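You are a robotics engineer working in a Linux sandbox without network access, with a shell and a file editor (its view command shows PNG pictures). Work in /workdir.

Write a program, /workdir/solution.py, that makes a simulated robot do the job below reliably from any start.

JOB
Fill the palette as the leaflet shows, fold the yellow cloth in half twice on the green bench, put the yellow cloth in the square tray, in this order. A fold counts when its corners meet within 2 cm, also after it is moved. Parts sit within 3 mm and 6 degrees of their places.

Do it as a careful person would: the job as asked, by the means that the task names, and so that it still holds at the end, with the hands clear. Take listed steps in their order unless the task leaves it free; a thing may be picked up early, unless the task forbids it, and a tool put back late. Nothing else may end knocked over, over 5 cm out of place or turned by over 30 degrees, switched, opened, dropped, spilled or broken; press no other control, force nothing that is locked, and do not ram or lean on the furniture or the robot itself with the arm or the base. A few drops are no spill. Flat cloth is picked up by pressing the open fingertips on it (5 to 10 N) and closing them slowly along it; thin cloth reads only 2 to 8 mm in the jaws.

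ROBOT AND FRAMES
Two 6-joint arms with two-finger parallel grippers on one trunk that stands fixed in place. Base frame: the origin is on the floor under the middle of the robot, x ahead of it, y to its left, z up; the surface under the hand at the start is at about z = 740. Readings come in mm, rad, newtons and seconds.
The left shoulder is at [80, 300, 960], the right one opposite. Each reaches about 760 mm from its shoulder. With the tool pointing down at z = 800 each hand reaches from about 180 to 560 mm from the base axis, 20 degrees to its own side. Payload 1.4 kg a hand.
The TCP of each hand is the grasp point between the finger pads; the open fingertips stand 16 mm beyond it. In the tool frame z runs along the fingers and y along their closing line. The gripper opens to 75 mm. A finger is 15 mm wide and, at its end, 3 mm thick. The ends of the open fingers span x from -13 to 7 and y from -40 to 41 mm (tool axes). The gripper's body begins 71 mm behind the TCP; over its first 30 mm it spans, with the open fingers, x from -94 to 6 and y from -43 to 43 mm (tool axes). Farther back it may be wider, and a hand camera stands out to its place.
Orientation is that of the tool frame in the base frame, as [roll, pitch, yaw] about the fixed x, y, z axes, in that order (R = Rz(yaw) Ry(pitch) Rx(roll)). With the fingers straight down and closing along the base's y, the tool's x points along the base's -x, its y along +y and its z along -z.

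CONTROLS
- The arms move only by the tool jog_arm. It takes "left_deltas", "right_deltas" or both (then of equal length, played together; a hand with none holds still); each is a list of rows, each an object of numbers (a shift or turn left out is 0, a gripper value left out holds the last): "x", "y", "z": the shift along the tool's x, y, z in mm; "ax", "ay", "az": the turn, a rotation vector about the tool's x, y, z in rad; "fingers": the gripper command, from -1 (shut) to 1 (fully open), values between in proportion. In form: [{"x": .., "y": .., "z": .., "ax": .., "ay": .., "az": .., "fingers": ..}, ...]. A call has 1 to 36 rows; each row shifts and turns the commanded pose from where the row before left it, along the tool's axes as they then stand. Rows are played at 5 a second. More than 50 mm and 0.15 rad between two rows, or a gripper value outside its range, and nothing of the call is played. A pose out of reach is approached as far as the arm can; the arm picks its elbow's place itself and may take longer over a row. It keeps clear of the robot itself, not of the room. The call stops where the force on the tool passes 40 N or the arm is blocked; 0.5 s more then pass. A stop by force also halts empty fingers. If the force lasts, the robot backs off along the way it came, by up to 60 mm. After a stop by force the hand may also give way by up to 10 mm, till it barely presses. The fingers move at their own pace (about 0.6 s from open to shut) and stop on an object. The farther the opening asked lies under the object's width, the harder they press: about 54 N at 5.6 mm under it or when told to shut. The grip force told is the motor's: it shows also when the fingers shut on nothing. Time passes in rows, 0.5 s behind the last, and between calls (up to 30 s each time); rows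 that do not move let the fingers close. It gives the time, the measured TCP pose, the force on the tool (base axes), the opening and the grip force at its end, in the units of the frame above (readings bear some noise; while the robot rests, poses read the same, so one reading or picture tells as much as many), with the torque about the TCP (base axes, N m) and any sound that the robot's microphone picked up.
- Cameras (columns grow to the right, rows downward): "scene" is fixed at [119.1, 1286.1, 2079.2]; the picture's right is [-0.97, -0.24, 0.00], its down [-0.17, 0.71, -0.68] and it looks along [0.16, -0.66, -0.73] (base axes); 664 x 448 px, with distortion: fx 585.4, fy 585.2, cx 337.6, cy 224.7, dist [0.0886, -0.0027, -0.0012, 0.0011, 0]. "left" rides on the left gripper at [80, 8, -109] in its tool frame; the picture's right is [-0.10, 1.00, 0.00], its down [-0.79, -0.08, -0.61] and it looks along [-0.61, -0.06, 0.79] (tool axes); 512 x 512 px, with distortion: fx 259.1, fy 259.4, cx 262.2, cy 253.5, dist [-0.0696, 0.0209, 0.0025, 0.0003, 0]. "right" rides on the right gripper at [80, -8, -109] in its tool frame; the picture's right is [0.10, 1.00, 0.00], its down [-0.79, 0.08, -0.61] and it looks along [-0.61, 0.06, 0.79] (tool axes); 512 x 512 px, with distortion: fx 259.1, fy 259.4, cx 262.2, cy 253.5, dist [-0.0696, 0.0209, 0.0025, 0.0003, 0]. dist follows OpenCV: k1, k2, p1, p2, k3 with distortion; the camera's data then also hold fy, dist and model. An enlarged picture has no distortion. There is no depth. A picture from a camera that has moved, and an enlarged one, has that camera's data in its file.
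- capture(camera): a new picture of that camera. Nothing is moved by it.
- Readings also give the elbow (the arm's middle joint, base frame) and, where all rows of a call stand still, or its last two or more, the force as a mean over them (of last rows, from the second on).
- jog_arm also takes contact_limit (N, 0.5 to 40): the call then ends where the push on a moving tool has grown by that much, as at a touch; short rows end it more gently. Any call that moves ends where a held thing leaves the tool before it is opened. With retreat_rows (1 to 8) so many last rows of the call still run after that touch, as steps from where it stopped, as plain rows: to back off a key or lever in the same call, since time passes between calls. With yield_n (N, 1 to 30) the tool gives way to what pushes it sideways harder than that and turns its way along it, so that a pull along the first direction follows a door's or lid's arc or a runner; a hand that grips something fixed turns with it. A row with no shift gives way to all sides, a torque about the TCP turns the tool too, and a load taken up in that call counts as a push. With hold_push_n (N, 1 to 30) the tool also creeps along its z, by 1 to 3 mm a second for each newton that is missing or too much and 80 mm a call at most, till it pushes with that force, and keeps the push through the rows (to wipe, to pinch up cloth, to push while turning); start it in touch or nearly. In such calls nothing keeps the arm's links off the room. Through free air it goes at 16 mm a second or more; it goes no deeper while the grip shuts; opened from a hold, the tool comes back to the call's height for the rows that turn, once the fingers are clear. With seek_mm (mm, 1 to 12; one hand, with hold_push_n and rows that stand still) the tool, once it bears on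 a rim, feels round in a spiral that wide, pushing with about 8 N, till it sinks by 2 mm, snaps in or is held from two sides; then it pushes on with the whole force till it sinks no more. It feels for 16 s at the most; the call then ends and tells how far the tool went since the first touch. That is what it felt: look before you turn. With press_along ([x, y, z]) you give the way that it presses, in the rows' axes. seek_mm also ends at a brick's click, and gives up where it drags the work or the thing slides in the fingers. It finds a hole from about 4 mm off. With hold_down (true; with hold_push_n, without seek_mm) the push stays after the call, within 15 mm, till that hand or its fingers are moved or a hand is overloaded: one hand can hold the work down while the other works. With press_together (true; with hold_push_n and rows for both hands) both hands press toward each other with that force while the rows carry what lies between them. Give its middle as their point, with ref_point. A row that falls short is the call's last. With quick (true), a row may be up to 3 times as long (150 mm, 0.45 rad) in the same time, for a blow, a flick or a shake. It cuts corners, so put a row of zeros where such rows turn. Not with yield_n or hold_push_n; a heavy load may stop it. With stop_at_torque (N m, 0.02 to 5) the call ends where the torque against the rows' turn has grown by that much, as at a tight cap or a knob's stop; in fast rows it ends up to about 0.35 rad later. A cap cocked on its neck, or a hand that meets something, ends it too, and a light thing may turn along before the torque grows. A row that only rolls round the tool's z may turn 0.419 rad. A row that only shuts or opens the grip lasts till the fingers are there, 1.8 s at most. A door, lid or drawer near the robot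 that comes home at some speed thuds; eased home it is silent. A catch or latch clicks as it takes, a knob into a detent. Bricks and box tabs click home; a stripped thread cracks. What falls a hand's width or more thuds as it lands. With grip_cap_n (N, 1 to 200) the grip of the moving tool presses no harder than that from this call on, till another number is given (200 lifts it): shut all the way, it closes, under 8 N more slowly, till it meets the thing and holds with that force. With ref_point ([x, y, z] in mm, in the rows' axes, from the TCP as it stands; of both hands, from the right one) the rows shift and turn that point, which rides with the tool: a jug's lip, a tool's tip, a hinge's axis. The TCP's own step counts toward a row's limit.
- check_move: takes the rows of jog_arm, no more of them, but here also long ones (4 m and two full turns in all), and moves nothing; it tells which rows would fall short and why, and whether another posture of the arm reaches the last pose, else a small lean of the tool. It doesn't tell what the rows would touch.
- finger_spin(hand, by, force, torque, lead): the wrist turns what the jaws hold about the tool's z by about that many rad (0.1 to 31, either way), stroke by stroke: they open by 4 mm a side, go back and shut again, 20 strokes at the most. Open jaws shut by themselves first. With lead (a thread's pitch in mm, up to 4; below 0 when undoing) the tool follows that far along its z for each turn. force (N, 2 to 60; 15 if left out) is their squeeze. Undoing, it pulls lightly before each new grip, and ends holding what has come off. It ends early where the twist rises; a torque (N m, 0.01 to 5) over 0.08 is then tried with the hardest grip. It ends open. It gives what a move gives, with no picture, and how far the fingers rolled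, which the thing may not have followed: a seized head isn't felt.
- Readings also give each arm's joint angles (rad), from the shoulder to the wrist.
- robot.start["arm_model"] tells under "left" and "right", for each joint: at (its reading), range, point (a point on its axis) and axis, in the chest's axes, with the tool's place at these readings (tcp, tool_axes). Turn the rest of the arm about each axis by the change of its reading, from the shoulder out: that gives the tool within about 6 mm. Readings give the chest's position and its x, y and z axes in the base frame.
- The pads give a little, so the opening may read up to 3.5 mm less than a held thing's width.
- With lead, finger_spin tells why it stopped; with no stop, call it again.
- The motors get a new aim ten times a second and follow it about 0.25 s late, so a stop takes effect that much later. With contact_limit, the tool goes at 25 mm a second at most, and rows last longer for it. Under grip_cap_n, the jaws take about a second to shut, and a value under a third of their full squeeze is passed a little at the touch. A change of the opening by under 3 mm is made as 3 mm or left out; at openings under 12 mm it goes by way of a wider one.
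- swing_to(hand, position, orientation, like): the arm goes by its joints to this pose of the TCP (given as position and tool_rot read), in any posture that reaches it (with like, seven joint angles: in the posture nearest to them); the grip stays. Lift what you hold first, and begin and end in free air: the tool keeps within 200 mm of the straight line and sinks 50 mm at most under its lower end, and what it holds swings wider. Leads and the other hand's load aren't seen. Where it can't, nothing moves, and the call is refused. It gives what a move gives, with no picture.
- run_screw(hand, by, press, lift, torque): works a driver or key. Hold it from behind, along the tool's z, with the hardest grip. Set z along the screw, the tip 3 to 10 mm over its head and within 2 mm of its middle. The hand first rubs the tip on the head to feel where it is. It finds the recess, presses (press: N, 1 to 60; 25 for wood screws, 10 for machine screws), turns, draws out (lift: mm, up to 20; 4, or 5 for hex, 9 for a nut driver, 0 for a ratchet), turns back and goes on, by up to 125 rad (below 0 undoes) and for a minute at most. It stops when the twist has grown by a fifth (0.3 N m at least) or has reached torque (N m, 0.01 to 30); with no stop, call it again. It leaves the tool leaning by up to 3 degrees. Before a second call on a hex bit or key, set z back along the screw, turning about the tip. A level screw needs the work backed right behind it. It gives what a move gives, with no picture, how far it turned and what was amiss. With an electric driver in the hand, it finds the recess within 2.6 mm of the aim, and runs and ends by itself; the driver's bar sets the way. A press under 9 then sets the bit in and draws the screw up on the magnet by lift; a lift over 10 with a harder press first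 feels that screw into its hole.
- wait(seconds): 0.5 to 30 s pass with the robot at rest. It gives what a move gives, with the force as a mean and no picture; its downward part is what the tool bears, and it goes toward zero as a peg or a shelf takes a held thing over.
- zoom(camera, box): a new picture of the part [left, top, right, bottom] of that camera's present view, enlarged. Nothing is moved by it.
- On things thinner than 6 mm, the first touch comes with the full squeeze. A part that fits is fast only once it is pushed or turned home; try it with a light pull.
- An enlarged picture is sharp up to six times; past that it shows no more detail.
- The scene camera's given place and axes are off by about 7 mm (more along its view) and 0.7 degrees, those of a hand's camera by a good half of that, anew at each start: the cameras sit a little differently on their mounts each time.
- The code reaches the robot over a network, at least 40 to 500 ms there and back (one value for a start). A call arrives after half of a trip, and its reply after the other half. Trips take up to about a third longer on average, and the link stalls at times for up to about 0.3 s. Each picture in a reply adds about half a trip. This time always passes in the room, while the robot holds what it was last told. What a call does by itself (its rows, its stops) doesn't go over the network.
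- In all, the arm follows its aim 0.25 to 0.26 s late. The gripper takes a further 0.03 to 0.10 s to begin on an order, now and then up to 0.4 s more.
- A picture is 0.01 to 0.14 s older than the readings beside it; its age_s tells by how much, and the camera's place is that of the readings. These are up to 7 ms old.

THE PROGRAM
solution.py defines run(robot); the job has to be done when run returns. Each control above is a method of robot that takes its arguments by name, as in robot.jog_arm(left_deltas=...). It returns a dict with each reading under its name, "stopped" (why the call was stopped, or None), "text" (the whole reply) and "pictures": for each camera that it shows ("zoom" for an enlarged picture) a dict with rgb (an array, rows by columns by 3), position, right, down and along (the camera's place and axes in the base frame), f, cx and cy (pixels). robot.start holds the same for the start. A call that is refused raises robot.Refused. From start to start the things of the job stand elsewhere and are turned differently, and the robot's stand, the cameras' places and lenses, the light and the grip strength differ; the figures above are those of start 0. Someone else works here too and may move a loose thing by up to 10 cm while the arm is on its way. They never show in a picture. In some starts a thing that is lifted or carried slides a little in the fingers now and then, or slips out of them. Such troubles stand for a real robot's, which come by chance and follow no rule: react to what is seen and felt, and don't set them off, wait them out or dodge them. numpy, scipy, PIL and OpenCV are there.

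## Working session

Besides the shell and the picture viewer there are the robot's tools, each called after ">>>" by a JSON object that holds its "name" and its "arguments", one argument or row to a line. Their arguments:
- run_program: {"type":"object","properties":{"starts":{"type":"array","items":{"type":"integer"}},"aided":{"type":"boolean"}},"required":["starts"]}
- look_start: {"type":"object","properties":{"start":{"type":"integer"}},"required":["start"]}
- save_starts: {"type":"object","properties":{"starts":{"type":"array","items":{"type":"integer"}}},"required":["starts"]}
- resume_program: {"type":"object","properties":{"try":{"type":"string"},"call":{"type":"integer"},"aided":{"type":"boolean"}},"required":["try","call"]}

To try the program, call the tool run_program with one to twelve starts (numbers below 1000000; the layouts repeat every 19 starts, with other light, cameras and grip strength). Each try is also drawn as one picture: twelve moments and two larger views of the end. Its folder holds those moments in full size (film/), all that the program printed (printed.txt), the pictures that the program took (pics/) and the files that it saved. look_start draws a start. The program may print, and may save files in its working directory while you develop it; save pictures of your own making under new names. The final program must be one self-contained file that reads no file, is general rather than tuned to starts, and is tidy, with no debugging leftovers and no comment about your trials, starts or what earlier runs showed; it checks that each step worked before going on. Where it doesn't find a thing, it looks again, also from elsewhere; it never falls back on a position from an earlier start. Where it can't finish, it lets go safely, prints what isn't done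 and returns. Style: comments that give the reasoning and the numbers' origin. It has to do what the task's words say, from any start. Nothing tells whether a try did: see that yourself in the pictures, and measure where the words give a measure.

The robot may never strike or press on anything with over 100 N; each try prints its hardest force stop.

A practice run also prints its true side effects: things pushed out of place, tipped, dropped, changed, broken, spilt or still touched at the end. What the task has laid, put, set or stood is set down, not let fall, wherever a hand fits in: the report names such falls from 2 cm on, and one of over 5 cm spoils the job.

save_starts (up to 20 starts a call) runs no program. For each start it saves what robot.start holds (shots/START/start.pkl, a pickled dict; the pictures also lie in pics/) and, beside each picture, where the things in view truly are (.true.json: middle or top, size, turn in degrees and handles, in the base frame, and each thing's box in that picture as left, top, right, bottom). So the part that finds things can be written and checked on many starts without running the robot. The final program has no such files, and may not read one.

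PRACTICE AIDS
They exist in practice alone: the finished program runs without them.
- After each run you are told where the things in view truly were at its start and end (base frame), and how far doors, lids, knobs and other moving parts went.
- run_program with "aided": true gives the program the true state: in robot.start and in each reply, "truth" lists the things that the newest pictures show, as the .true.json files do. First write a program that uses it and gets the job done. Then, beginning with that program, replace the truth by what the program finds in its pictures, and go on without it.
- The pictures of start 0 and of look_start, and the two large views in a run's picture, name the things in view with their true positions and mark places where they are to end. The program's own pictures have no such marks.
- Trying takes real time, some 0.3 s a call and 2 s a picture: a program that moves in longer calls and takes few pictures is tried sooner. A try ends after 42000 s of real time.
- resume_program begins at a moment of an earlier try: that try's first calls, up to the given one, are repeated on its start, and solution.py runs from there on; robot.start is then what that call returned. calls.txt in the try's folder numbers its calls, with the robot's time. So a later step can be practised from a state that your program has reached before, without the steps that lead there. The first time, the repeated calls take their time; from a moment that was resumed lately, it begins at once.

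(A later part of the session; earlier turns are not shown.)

```bash
cd /workdir; cat exp/dev.py; cat exp/cl.py
```

```text
# ---- dev helpers
import pickle,time,os,traceback
np.set_printoptions(precision=1,suppress=True,linewidth=200)
LOG=[]; TAG=['']; TRUTH={}; LIMIT=[900,3,3000]; TROUBLES=[0]; T0=time.time()
class Spy:
    def __init__(s,robot): s.r=robot; s.start=robot.start; s.Refused=robot.Refused; s.time=robot.start.get('time',0); s.note(robot.start); s.last=robot.start
    def note(s,r):
        for t in r.get('truth') or []:
            if 'centre' in t: TRUTH[t['name']]=t
        s.time=r.get('time',s.time); s.last=r
        if 'time' in r: s.reading=r
    def __getattr__(s,n):
        f=getattr(s.r,n)
        def g(**k):
            s.calls=s.__dict__.get('calls',0)+1
            if s.time-s.start.get('time',0)>LIMIT[0] or time.time()-T0>LIMIT[2]: raise KeyboardInterrupt('watchdog time')
            if TROUBLES[0]>LIMIT[1]: raise KeyboardInterrupt('watchdog troubles')
            r=f(**k); s.note(r)
            if 'time' in r and 'yellow cloth' in TRUTH: print(s.calls,TAG[0],r['time'],r['left_position'],r['right_position'],r['left_gripper_width'],r['right_gripper_width'],r['left_ft_force'][2],r['right_ft_force'][2],TRUTH['yellow cloth']['own_corners'],file=open('trace.txt','a'))
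            odd=[x for x in r if len(x)>22 and 'joint' not in x and 'times' not in x]
            if odd or r.get('stopped'): note('  call',s.calls,n,r.get('stopped'),[(x,r[x]) for x in odd])
            return r
        return g
_look=Rig.look
def look(self,arm,*a):
    v=_look(self,arm,*a)
    LOG.append(dict(cam=arm.name,tag=TAG[0],pic=dict(rgb=v.rgb,f=v.focal[0],fy=v.focal[1],cx=v.centre[0],cy=v.centre[1],dist=v.dist),read=v.read,width=v.width,errors=arm.errors.copy(),given=arm.given_mount,wb=arm.white_balance,
        truth={k:dict(t) for k,t in TRUTH.items()},time=self.robot.time,call=self.robot.__dict__.get('calls',0),poses={a.name:a.pose for a in self.arms},widths={a.name:a.width for a in self.arms}))
    v.index=len(LOG)-1
    return v
Rig.look=look
class Jpg:
    def __init__(s,a): s.b=cv2.imencode('.jpg',np.ascontiguousarray(a),[cv2.IMWRITE_JPEG_QUALITY,96,cv2.IMWRITE_JPEG_SAMPLING_FACTOR,cv2.IMWRITE_JPEG_SAMPLING_FACTOR_444])[1]
    def __reduce__(s): return cv2.imdecode,(s.b,1)
def save(**k): pickle.dump([dict(l,pic=dict(l['pic'],rgb=Jpg(l['pic']['rgb']))) for l in LOG],open('log.pkl','wb')); pickle.dump(k,open('state.pkl','wb'))
def true_pose(name):
    t=TRUTH[name]; return pose(t['centre'],rot_z(t['yaw']*DEG))
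START=int(os.path.basename(os.getcwd()).split('start')[-1].split('_')[0]) if 'start' in os.path.basename(os.getcwd()) else -1
def setup(robot,fresh=False):
    "rig with the calibration cached for this start"
    robot=Spy(robot); f=f'/workdir/cal/{START}.pkl'
    if os.path.exists(f) and not fresh:
        c=pickle.load(open(f,'rb'))
        if 'left' not in robot.start.get('pictures',{}) or 'right' not in robot.start['pictures']:
            robot.start=dict(robot.wait(seconds=.5)); robot.start['pictures']={n:dict(p,rgb=np.zeros((512,512,3),'u1')) for n,p in c['pics'].items()}
        rig=Rig(robot)
        for a in rig.arms: a.given_mount=c[a.name]['given']; a.set_errors(c[a.name]['errors']); a.white_balance=c[a.name]['wb']
        return rig,c['pal']
    rig=Rig(robot); TAG[0]='cal'; pal=calibrate(rig)
    pics={n:{k:v for k,v in robot.start['pictures'][n].items() if k!='rgb'} for n in ('left','right')}
    c={a.name:dict(given=a.given_mount,errors=a.errors,wb=a.white_balance) for a in rig.arms}|dict(pal=pal,pics=pics)
    pickle.dump(c,open('cal.pkl','wb'))
    try: pickle.dump(c,open(f,'wb'))
    except Exception as e: print('cannot cache',e)
    return rig,pal
def scene(rig,box=None,tag=None):
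    p=(rig.robot.capture(camera='scene')['pictures']['scene'] if box is None else rig.robot.zoom(camera='scene',box=box)['pictures']['zoom'])
    LOG.append(dict(cam='scene',tag=tag or TAG[0],pic=p,truth={k:dict(t) for k,t in TRUTH.items()},time=rig.robot.time,call=rig.robot.calls))
def scene_at(rig,p,size=500,tag=None):
    c=rig.robot.start['pictures'].get('scene') or pickle.load(open(f'/workdir/shots/{START}/start.pkl','rb'))['pictures']['scene']
    q=apply(inverse(camera_pose(c)),p); u=q[:2]/q[2]*c['f']+[c['cx'],c['cy']]; h=size/2/q[2]*c['f']
    u=np.clip(u,h,[664-h,448-h]); scene(rig,[int(u[0]-h),int(u[1]-h),int(u[0]+h),int(u[1]+h)],tag)
def own(): return np.array(TRUTH['yellow cloth']['own_corners'])
def run(robot):
    t0=time.time(); rig=None
    try:
        rig,pal=setup(robot); main(rig,pal)
    except (Exception,KeyboardInterrupt) as e:
        tb=traceback.extract_tb(e.__traceback__); print('EXC',repr(e)[:150],[(f.name,f.lineno) for f in tb][1:])
    finally:
        save(**STATE); print('real',round(time.time()-t0),rig and rig.robot.time)
STATE={}
def note(*a):
    TROUBLES[0]+=str(a[0]).startswith('TROUBLE'); print(*a,file=open('notes.txt','a'))
def pan_errs(pans):
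    o=[]
    for p in pans:
        tn=min([k for k in TRUTH if 'paint' in k],key=lambda k:norm(p.middle-TRUTH[k]['centre'])); u=TRUTH[tn]
        o.append(f"{p.hue}/{tn.split()[0]} {p.middle-u['centre']} {np.arccos(p.pose[2,2])/DEG:.0f}/{u['tilt']} {p.shade:.2f}")
    return o
def report(tag):
    C=own(); t=TRUTH['yellow cloth']; D=sorted(norm(C[i]-C[j]) for i in range(4) for j in range(i))
    note(tag,C.astype(int).tolist(),'d',np.round(D).astype(int),t['lies_open'],t['top_z'])
    return D
def DEV_PANS(points):
    return np.any([norm(points[...,:2]-t['centre'][:2])<18 for k,t in TRUTH.items() if 'paint' in k],axis=0)
def see(F,mid):
    F.cloth=c=see_cloth(F.rig,mid); f=c.frame(); report('SEEN')
    note('  area %.2f'%(c.area/SIDE**2),c.whole,norm(f-np.roll(f,1,0)),'call',F.rig.robot.calls,'log',len(LOG),'t',F.rig.robot.time)
    for k in c.corners: note('    ',k.point[:2],'h %.0f doubt %.1f true %.0f'%(k.height,k.doubt,norm(own()[:,:2]-k.point[:2]).min()))
    return c
import json
RNG=np.random.default_rng(START+1000*int(os.path.basename(os.getcwd())[:3]) if START>=0 else 0)
def DEV_PINCH(layers,corner):
    o,w=[[(-6,42),(8,32),(8,44)],[(-10,46),(8,40)],None,[(-12,62),(8,50)]][layers-1][RNG.integers(3 if layers==1 else 2)]
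    return o,w,float(RNG.choice([5,9]))
def DEV_TRIAL(arm,corner,point,inward,**k):
    C=own(); s=np.sign(arm.pose[:3,1]@inward) or 1; H=apply(inverse(arm.pose),C)*[1,s,1]; H=H[np.argsort(norm(H))][:k['layers']]
    k=dict(k,tag=TAG[0],arm=arm.name[0],x=point[0],y=point[1],doubt=corner.doubt,w1=arm.width,log=len(LOG)-1)
    k={a:(round(float(b),1) if not isinstance(b,str) else b) for a,b in k.items()}; k['held']=H.round().astype(int).tolist()
    print(json.dumps(k),file=open('trials.txt','a')); note('  pinch',k['arm'],k['outer'],k['open'],k['force'],'w',k['w0'],k['w1'],k['held'])
class TrueCorner:
    def __init__(s,p,mid): s.point=at_height(p,BENCH); s.inward=unit(at_height(mid-p,0)); s.height=0; s.doubt=0
def true_flat():
    C=own(); S=norm(C-np.roll(C,1,0)); m=C.mean(0)
    if S.min()<275 or TRUTH['yellow cloth']['lies_open']<0.92 or C[:,2].max()>756: return None
    C=sorted(C,key=lambda c:heading(c-m))
    return [TrueCorner(c,m) for c in C] if abs(heading(C[1]-C[0]))<0.3 else None
```

```bash
cd /workdir && cat exp/e28.py; ls runs | grep 045; head -c 3000 runs/045_start*/notes.txt | cut -c1-220 | head -50; cat exp/shove.txt; sed -n 1,60p src/10_base.py
```

```text
def main(rig,pal):
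    LIMIT[:]=[rig.robot.time+400,4,time.time()-T0+900]
    b=survey(rig,pal); room=depth_inside(b.bare,3.0); P=b.grid.points(BENCH); out=[]
    def rec(a):
        r=rig.robot.reading; n=a.name
        return dict(q=r[n+'_joint angles'],read=a.read.copy(),aim=a.aim.copy(),F=r[n+'_ft_force'],M=r[n+'_ft_torque'],pose=a.pose)
    for a in rig.arms:
        rig.move(rig.other(a),above(rig.other(a)),parked(rig.other(a)))
        cand=P[(room>40)&(P[...,0]>280)&(P[...,0]<470)&(abs(P[...,1])<230)&(norm(P[...,:2]-a.base[:2])<540)]
        for k in range(4):
            if not len(cand): break
            p=cand[RNG.integers(len(cand))]; T=stance(b,a,p,[np.pi/2,0][k%2])
            if T is None: continue
            try:
                T=eased(a,T); rig.move(a,above(a,BENCH+110),above(a,BENCH+110,T),shifted(T,UP*10),opening=36); rig.settle({a:shifted(T,UP*10)},1.5,3); R=[rec(a)]
                for d in (2,12,22):
                    rig.play({a:[shifted(T,-UP*d)]},step=6,loaded=True); rig.wait(0.5); R.append(rec(a))
                rig.fingers([a],0,9); rig.wait(.5); R.append(rec(a))
                rig.play({a:[shifted(T,UP*20)]},step=10,opening=36); R.append(rec(a))
                rig.move(a,shifted(T,UP*10)); rig.settle({a:shifted(T,UP*10)},1.5,3); R.append(rec(a))
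                pinch(rig,a,T,36,7.0); R.append(rec(a)); rig.play({a:[shifted(T,UP*40)]},step=15)
                out.append(dict(arm=a.name,T=T,R=R))
            except Disturbed as e: note('x',e)
    STATE['out']=out; print(len(out))
045_start0
045_start13
045_start9
def levers(arm, T):
    """How far (mm) the fingertips go for a rad of each joint."""
    q = arm.motors_for(T)
    return np.array([tips_of(arm.forward(q + turn)) - tips_of(arm.forward(q)) for turn in np.eye(6) * 1e-4]) / 1e-4


def bearing(arm, T, force):
    """The pose to command, so that the soft joints hold the hand at T while its fingertips bear on something with a force."""
    return arm.true_of(arm.forward(arm.motors_for(T) + levers(arm, T) @ force / 1000 / STIFFNESS))


def shove(rig, arm, T, opening, step):
    """Takes all layers at a rim: the inner finger stands just over them, while the outer one shoves them in along the bench.

    T is the level stance, with the tool's y toward the inner finger, which is kept `step` mm higher than
    the outer one. Gives the fingertips' height as read on the bench.
    """
    way = level(heading(T[:3, 1]))

    def stand(width, floor):
        tilt = tilt_for(step, width)
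        tips = at_height(tips_of(T) + way * (opening - width) / 2, floor + tilt * (width / 2 + 3))
        return pitched(on_tips(tips, T[:3, :3]), -way, tilt)

    rig.move(arm, stand(opening, BENCH + 14), step=20, opening=opening)
    rig.settle({arm: stand(opening, BENCH + 14)}, 1.5, 3)
    force = -UP * DEV_N
    rig.play({arm: [stand(opening, BENCH + 4), bearing(arm, stand(opening, BENCH), force)]}, step=6, loaded=True)
    down_at = arm.pose
    floor = BENCH + (tips_of(arm.pose) - tips_of(stand(opening, BENCH)))[2]
    # The wrist gives 3 to 6 mm to a newton, so the finger's friction has to be commanded along with its way.
    force = force + way * DEV_N * DEV_MU
    for widths in np.array_split(np.linspace(opening, 0, int(opening / 4) + 1), 3):  # the jaws mangle steps under 3 mm
        rig.play({arm: [bearing(arm, stand(max(width, 4), floor), force) for width in widths]}, opening=widths, loaded=True)
        goal = stand(arm.width, floor)
        give = levers(arm, goal)[:, :2].T / STIFFNESS @ levers(arm, goal)[:, :2] / 1000
        force[:2] += np.clip(0.7 * np.linalg.solve(give, (tips_of(goal) - tips_of(arm.pose))[:2]), -1.5, 1.5)
        note('    shove w', arm.width, 'off', tips_of(arm.pose) - tips_of(goal), 'tilt %.3f %.3f' % (arm.pose[2, 1], goal[2, 1]), 'force', force, arm.force); DEV_LOOK(rig, arm)  #dev
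    rig.fingers([arm], 0, 2)
    return down_at


import cv2
import numpy as np
from scipy import ndimage
from scipy.optimize import least_squares
from scipy.spatial.transform import Rotation

# Lengths are in mm and angles in rad. A pose is a 4 x 4 matrix in the base frame.
DEG = np.pi / 180
UP = np.array([0.0, 0.0, 1.0])
BENCH = 740.0  # height of the bench top; the calibration takes it as its datum


class GiveUp(Exception):
    """A step can't be done."""


class Disturbed(Exception):
    """A move didn't run as planned; the step has to look again and start over."""


# ------------------------------------------------------------------ geometry

def rot_x(a):
    c, s = np.cos(a), np.sin(a)
    return np.array([[1, 0, 0], [0, c, -s], [0, s, c]])


def rot_y(a):
    c, s = np.cos(a), np.sin(a)
    return np.array([[c, 0, s], [0, 1, 0], [-s, 0, c]])


def rot_z(a):
    c, s = np.cos(a), np.sin(a)
    return np.array([[c, -s, 0], [s, c, 0], [0, 0, 1]])


def rot(vector):
    return cv2.Rodrigues(np.array(vector, float))[0]


def rot_vector(R):
    return Rotation.from_matrix(R).as_rotvec()


def pose(p=(0, 0, 0), R=np.eye(3)):
    T = np.eye(4)
    T[:3, :3], T[:3, 3] = R, p
    return T


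def inverse(T):
    return pose(-T[:3, :3].T @ T[:3, 3], T[:3, :3].T)


def apply(T, points):
    return np.asarray(points, float) @ T[:3, :3].T + T[:3, 3]


def shifted(T, by):head: cannot open 'runs/045_start*/notes.txt' for reading: No such file or directory
```

```bash
cd /workdir && for r in 048 049 050; do echo "#### $r"; grep -h -E "PLOUGH|SHOVE" runs/${r}_start*/notes.txt | sed 's/  */ /g' | cut -c1-170 | sort | head -42; done
```

```text
#### 048
 PLOUGH left 28 w 0.0 slid [-1.3 8.5 18.5] lean 0.5 -0.19 [[0, 0, 0], [0, 0, 0], [0, 0, 0], [0, 0, 0]] held [[148, -30, -50], [143, -39, -47]]
 PLOUGH left 28 w 1.5 slid [ 0.9 19.2 15.6] lean 0.45 0.0 [[0, 0, 0], [0, 0, 0], [4, -1, -2], [2, -1, -1]] held [[129, -25, -38], [139, -28, -39]]
 PLOUGH left 28 w 1.5 slid [ 8.8 22.3 16. ] lean 0.7 -0.46 [[0, -1, 0], [1, 0, 0], [10, -2, -1], [11, -4, 0]] held [[92, -80, -65], [96, -87, -66]]
 PLOUGH left 28 w 1.6 slid [ 0.4 20.5 12.3] lean 0.55 -0.06 [[0, 0, 0], [0, 0, 0], [3, -1, -1], [2, -1, 0]] held [[117, -27, -53], [129, -31, -57]]
 PLOUGH left 28 w 1.6 slid [ 1.2 18.5 13.3] lean 0.5 -0.17 [[0, 0, 0], [0, 0, 0], [7, -1, 0], [5, -2, 0]] held [[117, -38, -45], [127, -46, -48]]
 PLOUGH left 28 w 1.7 slid [ 0.5 19.2 9.8] lean 0.55 -0.15 [[1, 0, -1], [1, 0, -1], [10, -3, 1], [2, -2, -1]] held [[111, -42, -55], [120, -46, -58]]
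 PLOUGH left 28 w 1.8 slid [ 3.9 14.1 13.1] lean 0.6 -0.15 [[3, -2, 0], [3, -3, 0], [2, -4, -5], [5, -2, 0]] held [[109, -28, -67], [109, -44, -57]]
 PLOUGH left 28 w 1.8 slid [ 4.8 20.5 10.9] lean 0.6 -0.18 [[2, -3, 0], [3, -2, -1], [9, -4, 0], [6, -4, -1]] held [[106, -42, -58], [112, -47, -61]]
 PLOUGH left 28 w 1.9 slid [ 4.7 21.7 19.7] lean 0.55 -0.05 [[0, 0, 0], [1, 0, 0], [9, -1, 0], [10, -3, 0]] held [[128, -30, -51], [131, -34, -52]]
 PLOUGH left 28 w 1.9 slid [-3.3 28.7 12.7] lean 0.5 0.0 [[1, -1, 0], [1, -1, 0], [11, -1, -1], [14, 0, 0]] held [[119, -31, -47], [119, -37, -43]]
 PLOUGH left 28 w 2.1 slid [ 3.2 16.8 12.7] lean 0.5 -0.17 [[1, 0, 0], [0, 0, 0], [7, -2, -2], [6, -3, 0]] held [[114, -36, -47], [124, -46, -49]]
 PLOUGH left 28 w 2.2 slid [ 5.9 17.1 12.3] lean 0.5 -0.28 [[3, -1, 0], [2, -1, 1], [14, -7, 0], [12, -7, 0]] held [[104, -67, -46], [112, -69, -47]]
 PLOUGH left 32 w 0.0 slid [-0.2 7.1 14.9] lean 0.5 -0.19 [[0, 0, 0], [0, 0, 0], [0, 0, 0], [0, 0, 0]] held [[147, -30, -53], [143, -39, -51]]
 PLOUGH left 36 w 0.0 slid [-2.4 11. 18.8] lean 0.55 -0.04 [[0, 0, 0], [0, 0, 0], [0, 0, 0], [0, 0, 0]] held [[149, -16, -57], [145, -24, -55]]
 PLOUGH right 36 w 2.1 slid [ 3.4 17.8 2.9] lean 0.0 -0.2 [[-1, -1, 0], [-1, -1, -3], [4, 24, 1], [12, 25, 0]] held [[7, -3, 9], [18, -11, 16]]
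 PLOUGH right 36 w 2.4 slid [ 6.6 21.8 3.4] lean 0.0 -0.15 [[-1, -1, 0], [-1, -4, -4], [3, 14, 15], [20, 33, 23]] held [[26, -14, -7], [16, -2, -8]]
 PLOUGH right 36 w 2.4 slid [ 9. 22.9 10.2] lean 0.0 -0.13 [[-2, -1, 0], [-2, -3, 0], [17, 32, 15], [23, 24, 26]] held [[9, -2, 4], [13, -8, -3]]
 PLOUGH right 36 w 2.6 slid [ 8. 20.6 6.2] lean 0.0 -0.17 [[1, -1, 2], [0, -1, 1], [18, 29, 8], [24, 14, 6]] held [[10, -2, 9], [23, -23, 11]]
 PLOUGH right 36 w 2.7 slid [ 5.4 18.8 8.5] lean 0.0 -0.17 [[-1, 1, -1], [-1, 0, -1], [4, 29, 6], [18, 30, 26]] held [[20, -1, 11], [28, -5, -4]]
 PLOUGH right 36 w 2.7 slid [ 6.8 20.5 6.6] lean 0.0 -0.15 [[-2, 0, -2], [-4, 0, -4], [19, 18, 9], [18, 15, 12]] held [[15, -12, 5], [26, -19, 5]]
 PLOUGH right 36 w 2.8 slid [ 4.7 20.2 0.2] lean 0.0 -0.15 [[-2, -2, -2], [-2, -3, -1], [12, 25, 24], [20, 21, 15]] held [[9, -2, -14], [22, -15, -3]]
 PLOUGH right 36 w 3.0 slid [ 3.5 18.1 -1.4] lean 0.0 -0.16 [[-2, -4, 0], [-2, -4, 1], [13, 32, 14], [19, 20, 15]] held [[19, 2, -3], [24, -14, -4]]
 PLOUGH right 36 w 3.0 slid [ 5.1 17.9 1.2] lean 0.0 -0.15 [[0, 0, 0], [0, 0, 0], [7, 23, 16], [15, 33, 0]] held [[26, -3, -5], [20, -1, 16]]
 PLOUGH right 36 w 3.1 slid [ 7.2 19.9 2.1] lean 0.0 -0.21 [[0, -3, 1], [-2, -4, 0], [20, 9, 18], [34, 14, 16]] held [[14, -16, -9], [11, -15, -2]]
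 PLOUGH right 40 w 2.3 slid [ 5.1 24.5 6.2] lean 0.0 -0.17 [[0, 0, 0], [0, -1, 0], [10, 27, 26], [13, 31, 18]] held [[12, -6, -16], [34, -11, -9]]
 PLOUGH right 40 w 2.4 slid [ 3.5 24.5 2.9] lean 0.0 -0.15 [[0, 0, 0], [0, 0, 0], [16, 25, 33], [11, 34, 11]] held [[15, -11, -23], [8, -2, -6]]
 PLOUGH right 40 w 2.4 slid [ 5.4 17.5 7.7] lean 0.0 -0.13 [[0, -1, 0], [-4, -1, 1], [6, 20, 10], [27, 21, 18]] held [[18, -7, -5], [6, -13, -4]]
 PLOUGH right 40 w 2.6 slid [ 4.6 25.1 6.6] lean 0.0 -0.2 [[-1, 0, 0], [0, 0, 0], [13, 37, 21], [13, 42, 0]] held [[6, -2, -2], [22, 0, 22]]
 PLOUGH right 40 w 2.7 slid [ 2.8 21.1 1.2] lean 0.0 -0.15 [[0, 0, 0], [0, 0, 0], [3, 45, 22], [14, 22, 0]] held [[35, 12, -18], [17, -16, 13]]
 PLOUGH right 40 w 2.7 slid [ 4.5 22.5 4.7] lean 0.0 -0.17 [[0, 0, 0], [0, 0, 0], [11, 21, 11], [36, 18, 17]] held [[21, -12, -1], [7, -18, -8]]
 PLOUGH right 40 w 2.7 slid [ 6.7 23. 6.6] lean 0.0 -0.15 [[0, 0, 0], [0, 1, 0], [14, 21, 23], [22, 16, 11]] held [[19, -18, -14], [21, -23, 6]]
 PLOUGH right 40 w 3.0 slid [ 5.4 20.6 -1.7] lean 0.0 -0.16 [[-1, -4, 0], [-1, -4, -1], [29, 22, 24], [12, 32, 17]] held [[5, -1, -17], [33, -9, -6]]
 PLOUGH right 40 w 4.2 slid [ 5.6 19.4 -0.1] lean 0.0 -0.15 [[0, 0, 0], [0, 0, 0], [10, 22, 23], [16, 23, 13]] held [[10, -4, -14], [27, -15, -1]]
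 PLOUGH right 40 w 4.7 slid [ 5.5 19.2 2.1] lean 0.0 -0.21 [[-1, -4, -1], [-2, -3, 0], [18, 5, 1], [20, 16, 6]] held [[23, -28, 2], [23, -21, 4]]
 PLOUGH right 44 w 2.3 slid [ 5.4 28.5 5.5] lean 0.0 -0.17 [[0, 0, 0], [0, 0, 0], [17, 23, 23], [16, 18, 16]] held [[7, -12, -15], [32, -18, -11]]
 PLOUGH right 44 w 2.4 slid [ 4.1 25.7 5.9] lean 0.0 -0.2 [[0, 0, 0], [-1, 0, 0], [14, 40, 7], [10, 9, 0]] held [[12, -3, 13], [27, -22, 17]]
 PLOUGH right 44 w 2.4 slid [ 5.7 26.9 6.2] lean 0.0 -0.13 [[-1, -1, 0], [-3, -4, 0], [15, 21, 6], [15, 28, 13]] held [[15, -13, -8], [16, -13, -3]]
 PLOUGH right 44 w 2.4 slid [ 8.7 26.8 3.5] lean 0.0 -0.15 [[0, 0, 0], [-1, 0, 0], [14, 32, 32], [22, 38, 20]] held [[23, -11, -24], [9, -1, -13]]
 PLOUGH right 44 w 2.7 slid [ 3.6 24.6 1.2] lean 0.0 -0.15 [[0, 0, 0], [0, 0, 0], [10, 48, 15], [20, 22, 0]] held [[30, 7, -18], [12, -17, 13]]
 PLOUGH right 44 w 2.7 slid [ 6.1 28.1 6.6] lean 0.0 -0.17 [[0, 0, 0], [0, 0, 0], [23, 19, 12], [24, 8, -2]] held [[13, -18, -1], [17, -45, 9]]
 PLOUGH right 44 w 2.7 slid [ 7.4 24.2 7.5] lean 0.0 -0.15 [[0, 0, 0], [0, 0, 0], [9, 30, 29], [10, 27, 32]] held [[31, -14, -20], [36, -11, -12]]
 PLOUGH right 44 w 3.2 slid [ 5.1 21.1 -1.6] lean 0.0 -0.16 [[0, -1, 0], [-1, -1, 0], [16, 26, 26], [15, 35, 21]] held [[8, 2, -21], [30, -7, -9]]
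#### 049
 PLOUGH left 38 w 0.0 slid [ 1.6 7.5 10. ] lean 0.7 -0.55 [[0, 0, 0], [0, 0, 0], [0, 0, -1], [0, 0, 0]] held [[107, -78, -87], [109, -83, -77]]
 PLOUGH left 38 w 1.6 slid [ 1.3 23.9 16. ] lean 0.55 -0.04 [[2, -1, 0], [2, 0, 0], [2, -1, -2], [4, -1, 0]] held [[116, -35, -49], [123, -38, -51]]
 PLOUGH left 38 w 1.8 slid [ 1.5 19.1 16.6] lean 0.5 -0.11 [[5, -1, 1], [4, -3, 0], [12, -5, 1], [10, -5, 0]] held [[110, -51, -41], [119, -53, -41]]
 PLOUGH left 38 w 1.8 slid [ 3.9 21.9 11.9] lean 0.5 -0.09 [[3, -2, -1], [3, -2, 0], [11, -7, -6], [12, -3, -2]] held [[113, -49, -50], [120, -54, -49]]
 PLOUGH left 38 w 1.9 slid [ 6.2 28.4 15.7] lean 0.5 -0.28 [[3, -3, 0], [3, -4, 0], [21, -5, -1], [21, -6, 0]] held [[97, -74, -39], [105, -81, -42]]
 PLOUGH left 38 w 2.1 slid [-0.6 24.3 13.3] lean 0.55 0.0 [[5, -10, -1], [8, -12, -1], [22, -11, -3], [11, -12, 0]] held [[91, -45, -38], [107, -49, -51]]
 PLOUGH left 38 w 2.1 slid [-0.9 19.4 11.8] lean 0.55 0.0 [[3, -5, 0], [4, -6, 0], [15, -7, -2], [15, -9, 0]] held [[99, -30, -43], [110, -39, -47]]
 PLOUGH left 38 w 2.3 slid [ 0.4 22.2 10.8] lean 0.45 0.01 [[2, -2, -1], [-2, -3, -3], [14, -6, -2], [15, -8, -2]] held [[110, -34, -38], [118, -40, -39]]
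 PLOUGH left 38 w 2.4 slid [ 1.6 20.5 13.3] lean 0.5 -0.06 [[3, -4, 1], [3, -4, 0], [12, -7, -2], [12, -7, -3]] held [[111, -38, -45], [117, -39, -44]]
 PLOUGH left 42 w 2.0 slid [-1.1 8.6 13.4] lean 0.7 -0.4 [[0, 0, 0], [0, 0, 0], [2, 0, -1], [3, 0, 0]] held [[109, -57, -81], [110, -62, -71]]
 PLOUGH right 32 w 1.9 slid [ 3.8 16.6 3.7] lean 0.0 -0.15 [[0, 1, 0], [0, 0, 0], [7, 10, 4], [26, 28, 24]] held [[-17, 0, 13], [11, -2, -9]]
 PLOUGH right 32 w 2.0 slid [ 5.9 16.2 3.3] lean 0.0 -0.21 [[0, 0, 0], [0, 0, 0], [22, 12, 9], [11, 5, 0]] held [[18, -17, -1], [33, -30, 8]]
 PLOUGH right 32 w 2.1 slid [ 5.9 18.1 1.3] lean 0.0 -0.15 [[1, -1, 0], [0, 0, 0], [9, 26, -1], [26, 24, 22]] held [[15, -1, 12], [20, -13, -8]]
 PLOUGH right 32 w 2.6 slid [ 6.2 19.3 -1.5] lean 0.0 -0.13 [[-1, -2, 0], [-2, -2, 0], [10, 18, 12], [15, 8, 7]] held [[21, -14, -5], [19, -30, -1]]
 PLOUGH right 32 w 2.7 slid [ 2.2 18. 6. ] lean 0.0 -0.14 [[0, 0, 0], [-1, 0, 0], [4, 35, 27], [10, 20, 21]] held [[27, 8, -10], [24, -14, -6]]
 PLOUGH right 38 w 2.4 slid [ 5.4 18.3 6.4] lean 0.0 -0.11 [[-1, -2, 0], [-1, -2, 0], [11, 32, 2], [18, 11, 7]] held [[21, -1, 14], [29, -22, 10]]
 PLOUGH right 38 w 2.5 slid [ 2.1 16.8 4.7] lean 0.0 -0.09 [[-2, -2, -1], [-2, -2, 0], [13, 17, 37], [16, 26, 27]] held [[21, -7, -21], [27, -6, -9]]
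 PLOUGH right 38 w 3.2 slid [10.7 20. -1.2] lean 0.0 -0.25 [[-1, -1, 0], [-1, -1, 0], [28, 42, 30], [29, 23, 26]] held [[16, 15, -18], [15, -8, -14]]
 PLOUGH right 38 w 3.4 slid [ 5.6 22.6 2.5] lean 0.0 -0.19 [[0, 0, 0], [0, 0, -1], [12, 29, 27], [29, 22, 23]] held [[15, -1, -14], [17, -13, -8]]
 PLOUGH right 46 w 10.0 slid [ 1.7 23.8 0.9] lean 0.0 0.2 [[4, 3, 0], [3, 2, 0], [2, 3, 0], [3, 4, -2]] held [[80, 132, 35], [80, 93, 19]]
 PLOUGH right 46 w 10.2 slid [ 6.2 30.6 2.4] lean 0.0 -0.04 [[-2, 10, 0], [-3, 10, 0], [-3, 11, 0], [-2, 10, 0]] held [[76, 124, 33], [78, 103, 19]]
 PLOUGH right 46 w 7.8 slid [ 4.6 29.1 2.9] lean 0.0 0.15 [[-11, -8, 0], [-12, -7, 0], [-14, -7, 0], [-13, -6, -7]] held [[93, 101, 27], [96, 90, 22]]
 PLOUGH right 46 w 8.0 slid [ 5.5 29.8 0.7] lean 0.0 0.11 [[-6, -4, -1], [-6, -4, -1], [-7, -5, -1], [-7, -3, 3]] held [[98, 101, 26], [76, 70, 12]]
 PLOUGH right 46 w 8.2 slid [ 5.7 26.5 -3.8] lean 0.0 -0.02 [[7, 8, 0], [8, 9, 0], [6, 8, 0], [7, 8, 0]] held [[70, 130, 36], [47, 102, 24]]
#### 050
 PLOUGH left 34 w 1.9 down [ 1.1 -1.1 7.3] slid [-3.5 21.1 2.7] lean 0.0 -0.02 [[-2, -5, 0], [-2, -6, 0], [-3, 7, 7], [1, 18, -3]] corner [-25.6 -26.4] held [[32, -13, 16
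 PLOUGH left 34 w 2.5 down [ 1.4 -1.3 5.4] slid [3. 4.7 0.2] lean 0.0 -0.11 [[-5, -12, 0], [-7, -13, -3], [-9, -6, 8], [8, 12, -1]] corner [-28.3 -23.9] held [[39, -5, 10
 PLOUGH left 34 w 2.7 down [ 1. -0.9 5.8] slid [-0.9 20.1 0.7] lean 0.0 -0.02 [[-2, -6, 2], [-1, -6, 0], [-3, 15, 12], [6, 19, 12]] corner [-25.5 -26.6] held [[21, -5, 2]
 PLOUGH left 34 w 2.8 down [ 0.4 -0.8 5.8] slid [4.5 5.1 0.8] lean 0.0 0.01 [[-3, -7, 0], [-3, -7, 0], [2, -5, 17], [11, 4, 0]] corner [-30.1 -27.5] held [[31, -8, 1], [2
 PLOUGH left 40 w 2.7 down [ 0.3 -1.2 6.4] slid [-1.1 25.1 0.4] lean 0.0 0.0 [[-1, -4, 1], [0, -4, 1], [8, 24, 25], [1, 34, 4]] corner [-24.3 -32.7] held [[20, 3, -3], [9
 PLOUGH left 40 w 2.9 down [ 0.8 -1.6 5.5] slid [ 2.4 8.3 -0.1] lean 0.0 0.01 [[-8, -15, -3], [-6, -15, 0], [26, 4, 29], [11, 17, 8]] corner [-30.3 -32.8] held [[4, 0, -1
 PLOUGH left 40 w 3.0 down [ 1. -2. 3.7] slid [ 2.6 11.1 0.5] lean 0.0 -0.08 [[-7, -10, -3], [-13, -13, -2], [7, 11, 19], [9, 17, 11]] corner [-27.7 -29.9] held [[25, -1,
 PLOUGH left 40 w 3.3 down [ 0.6 -0.3 6.6] slid [ 2.3 9.3 -0.3] lean 0.0 0.02 [[-5, -15, 1], [-6, -15, 2], [8, 13, 19], [13, 14, 14]] corner [-30.1 -34.1] held [[21, -2, 
 PLOUGH left 40 w 3.4 down [ 1.2 -1.1 6.3] slid [ 0.9 8.7 -0.5] lean 0.0 -0.06 [[-14, -22, 0], [-13, -19, 0], [15, 8, 25], [22, 17, 17]] corner [-27.2 -31.4] held [[6, 0,
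 PLOUGH right 38 w 2.4 down [ 2.3 1.1 -2.4] slid [-0.7 16.6 0.1] lean 0.2 -0.08 [[1, 0, -1], [1, 0, 0], [0, 0, 0], [0, 0, 0]] corner [ 18.9 -35. ] held [[106, 45, -9], [1
 PLOUGH right 38 w 2.6 down [ 2.8 2.2 -1.7] slid [-2.1 18.6 -0.4] lean 0.2 -0.06 [[0, 0, 0], [0, 0, 0], [0, 0, 0], [0, 0, 0]] corner [ 19.3 -35.6] held [[87, 43, -17], [8
 PLOUGH right 38 w 2.8 down [1.6 2.6 2.1] slid [-3.2 14.5 -0.4] lean 0.2 0.01 [[5, -1, -1], [5, -1, 0], [-1, 1, 0], [1, 1, 1]] corner [ 22.8 -34.3] held [[124, 25, -6], [
 PLOUGH right 38 w 2.9 down [ 2.4 2.8 -0.7] slid [-1.9 16.7 -0.2] lean 0.2 0.01 [[1, 0, 0], [1, 0, 0], [0, 0, 1], [-1, 0, 0]] corner [ 22.1 -34.4] held [[80, 34, -22], [9
 PLOUGH right 38 w 2.9 down [-0.2 0.7 0.7] slid [-4.7 16.4 -0.3] lean 0.2 0.02 [[2, 0, 0], [3, 0, 0], [0, 2, 0], [0, 0, 0]] corner [ 24.5 -32.3] held [[119, 26, -3], [119
 PLOUGH right 38 w 3.1 down [ 3. 0.1 -0.3] slid [-1.5 16.9 -0.3] lean 0.2 -0.11 [[6, -3, 0], [7, -3, -1], [1, 3, 1], [0, 0, 0]] corner [ 17.3 -34.5] held [[149, 10, 10], 
 PLOUGH right 46 w 10.1 down [ 0.6 1.8 -0.2] slid [ 4.6 26.4 -0.4] lean 0.0 0.0 [[6, 10, 0], [7, 11, 0], [7, 10, 0], [7, 10, 0]] corner [ -0.6 -41.7] held [[83, 118, 38],
 PLOUGH right 46 w 10.1 down [1.9 1.5 0.6] slid [ 4. 26. -0.4] lean 0.0 0.02 [[-10, -8, 0], [-11, -10, -1], [-12, -11, -1], [-12, -6, 0]] corner [ -0.9 -41.4] held [[108,
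 PLOUGH right 46 w 10.3 down [1.4 2.9 1.1] slid [ 4.1 29.4 -0.7] lean 0.0 0.06 [[2, 8, 0], [2, 9, 0], [0, 9, 0], [0, 8, 0]] corner [ 0.8 -42.8] held [[88, 133, 40], [90, 
 PLOUGH right 46 w 10.5 down [1.4 1.1 2.4] slid [ 2.7 26.3 -0.7] lean 0.0 0.07 [[-17, -11, 0], [-19, -11, 0], [-17, -14, -2], [-17, -14, -2]] corner [ 1.5 -41. ] held [[1
 PLOUGH right 46 w 9.6 down [ 0.9 2.6 -0.2] slid [ 4.7 25.2 0.3] lean 0.0 0.0 [[-19, -11, 0], [-21, -11, 0], [-21, -13, 0], [-21, -11, -2]] corner [ -0.8 -42.5] held [[10
 PLOUGH right 46 w 9.6 down [1.5 1.8 0.3] slid [ 3.1 27.4 -1. ] lean 0.0 0.1 [[-13, -11, 0], [-15, -10, 0], [-20, -15, -1], [-20, -11, -2]] corner [ 2.5 -41.5] held [[113
```

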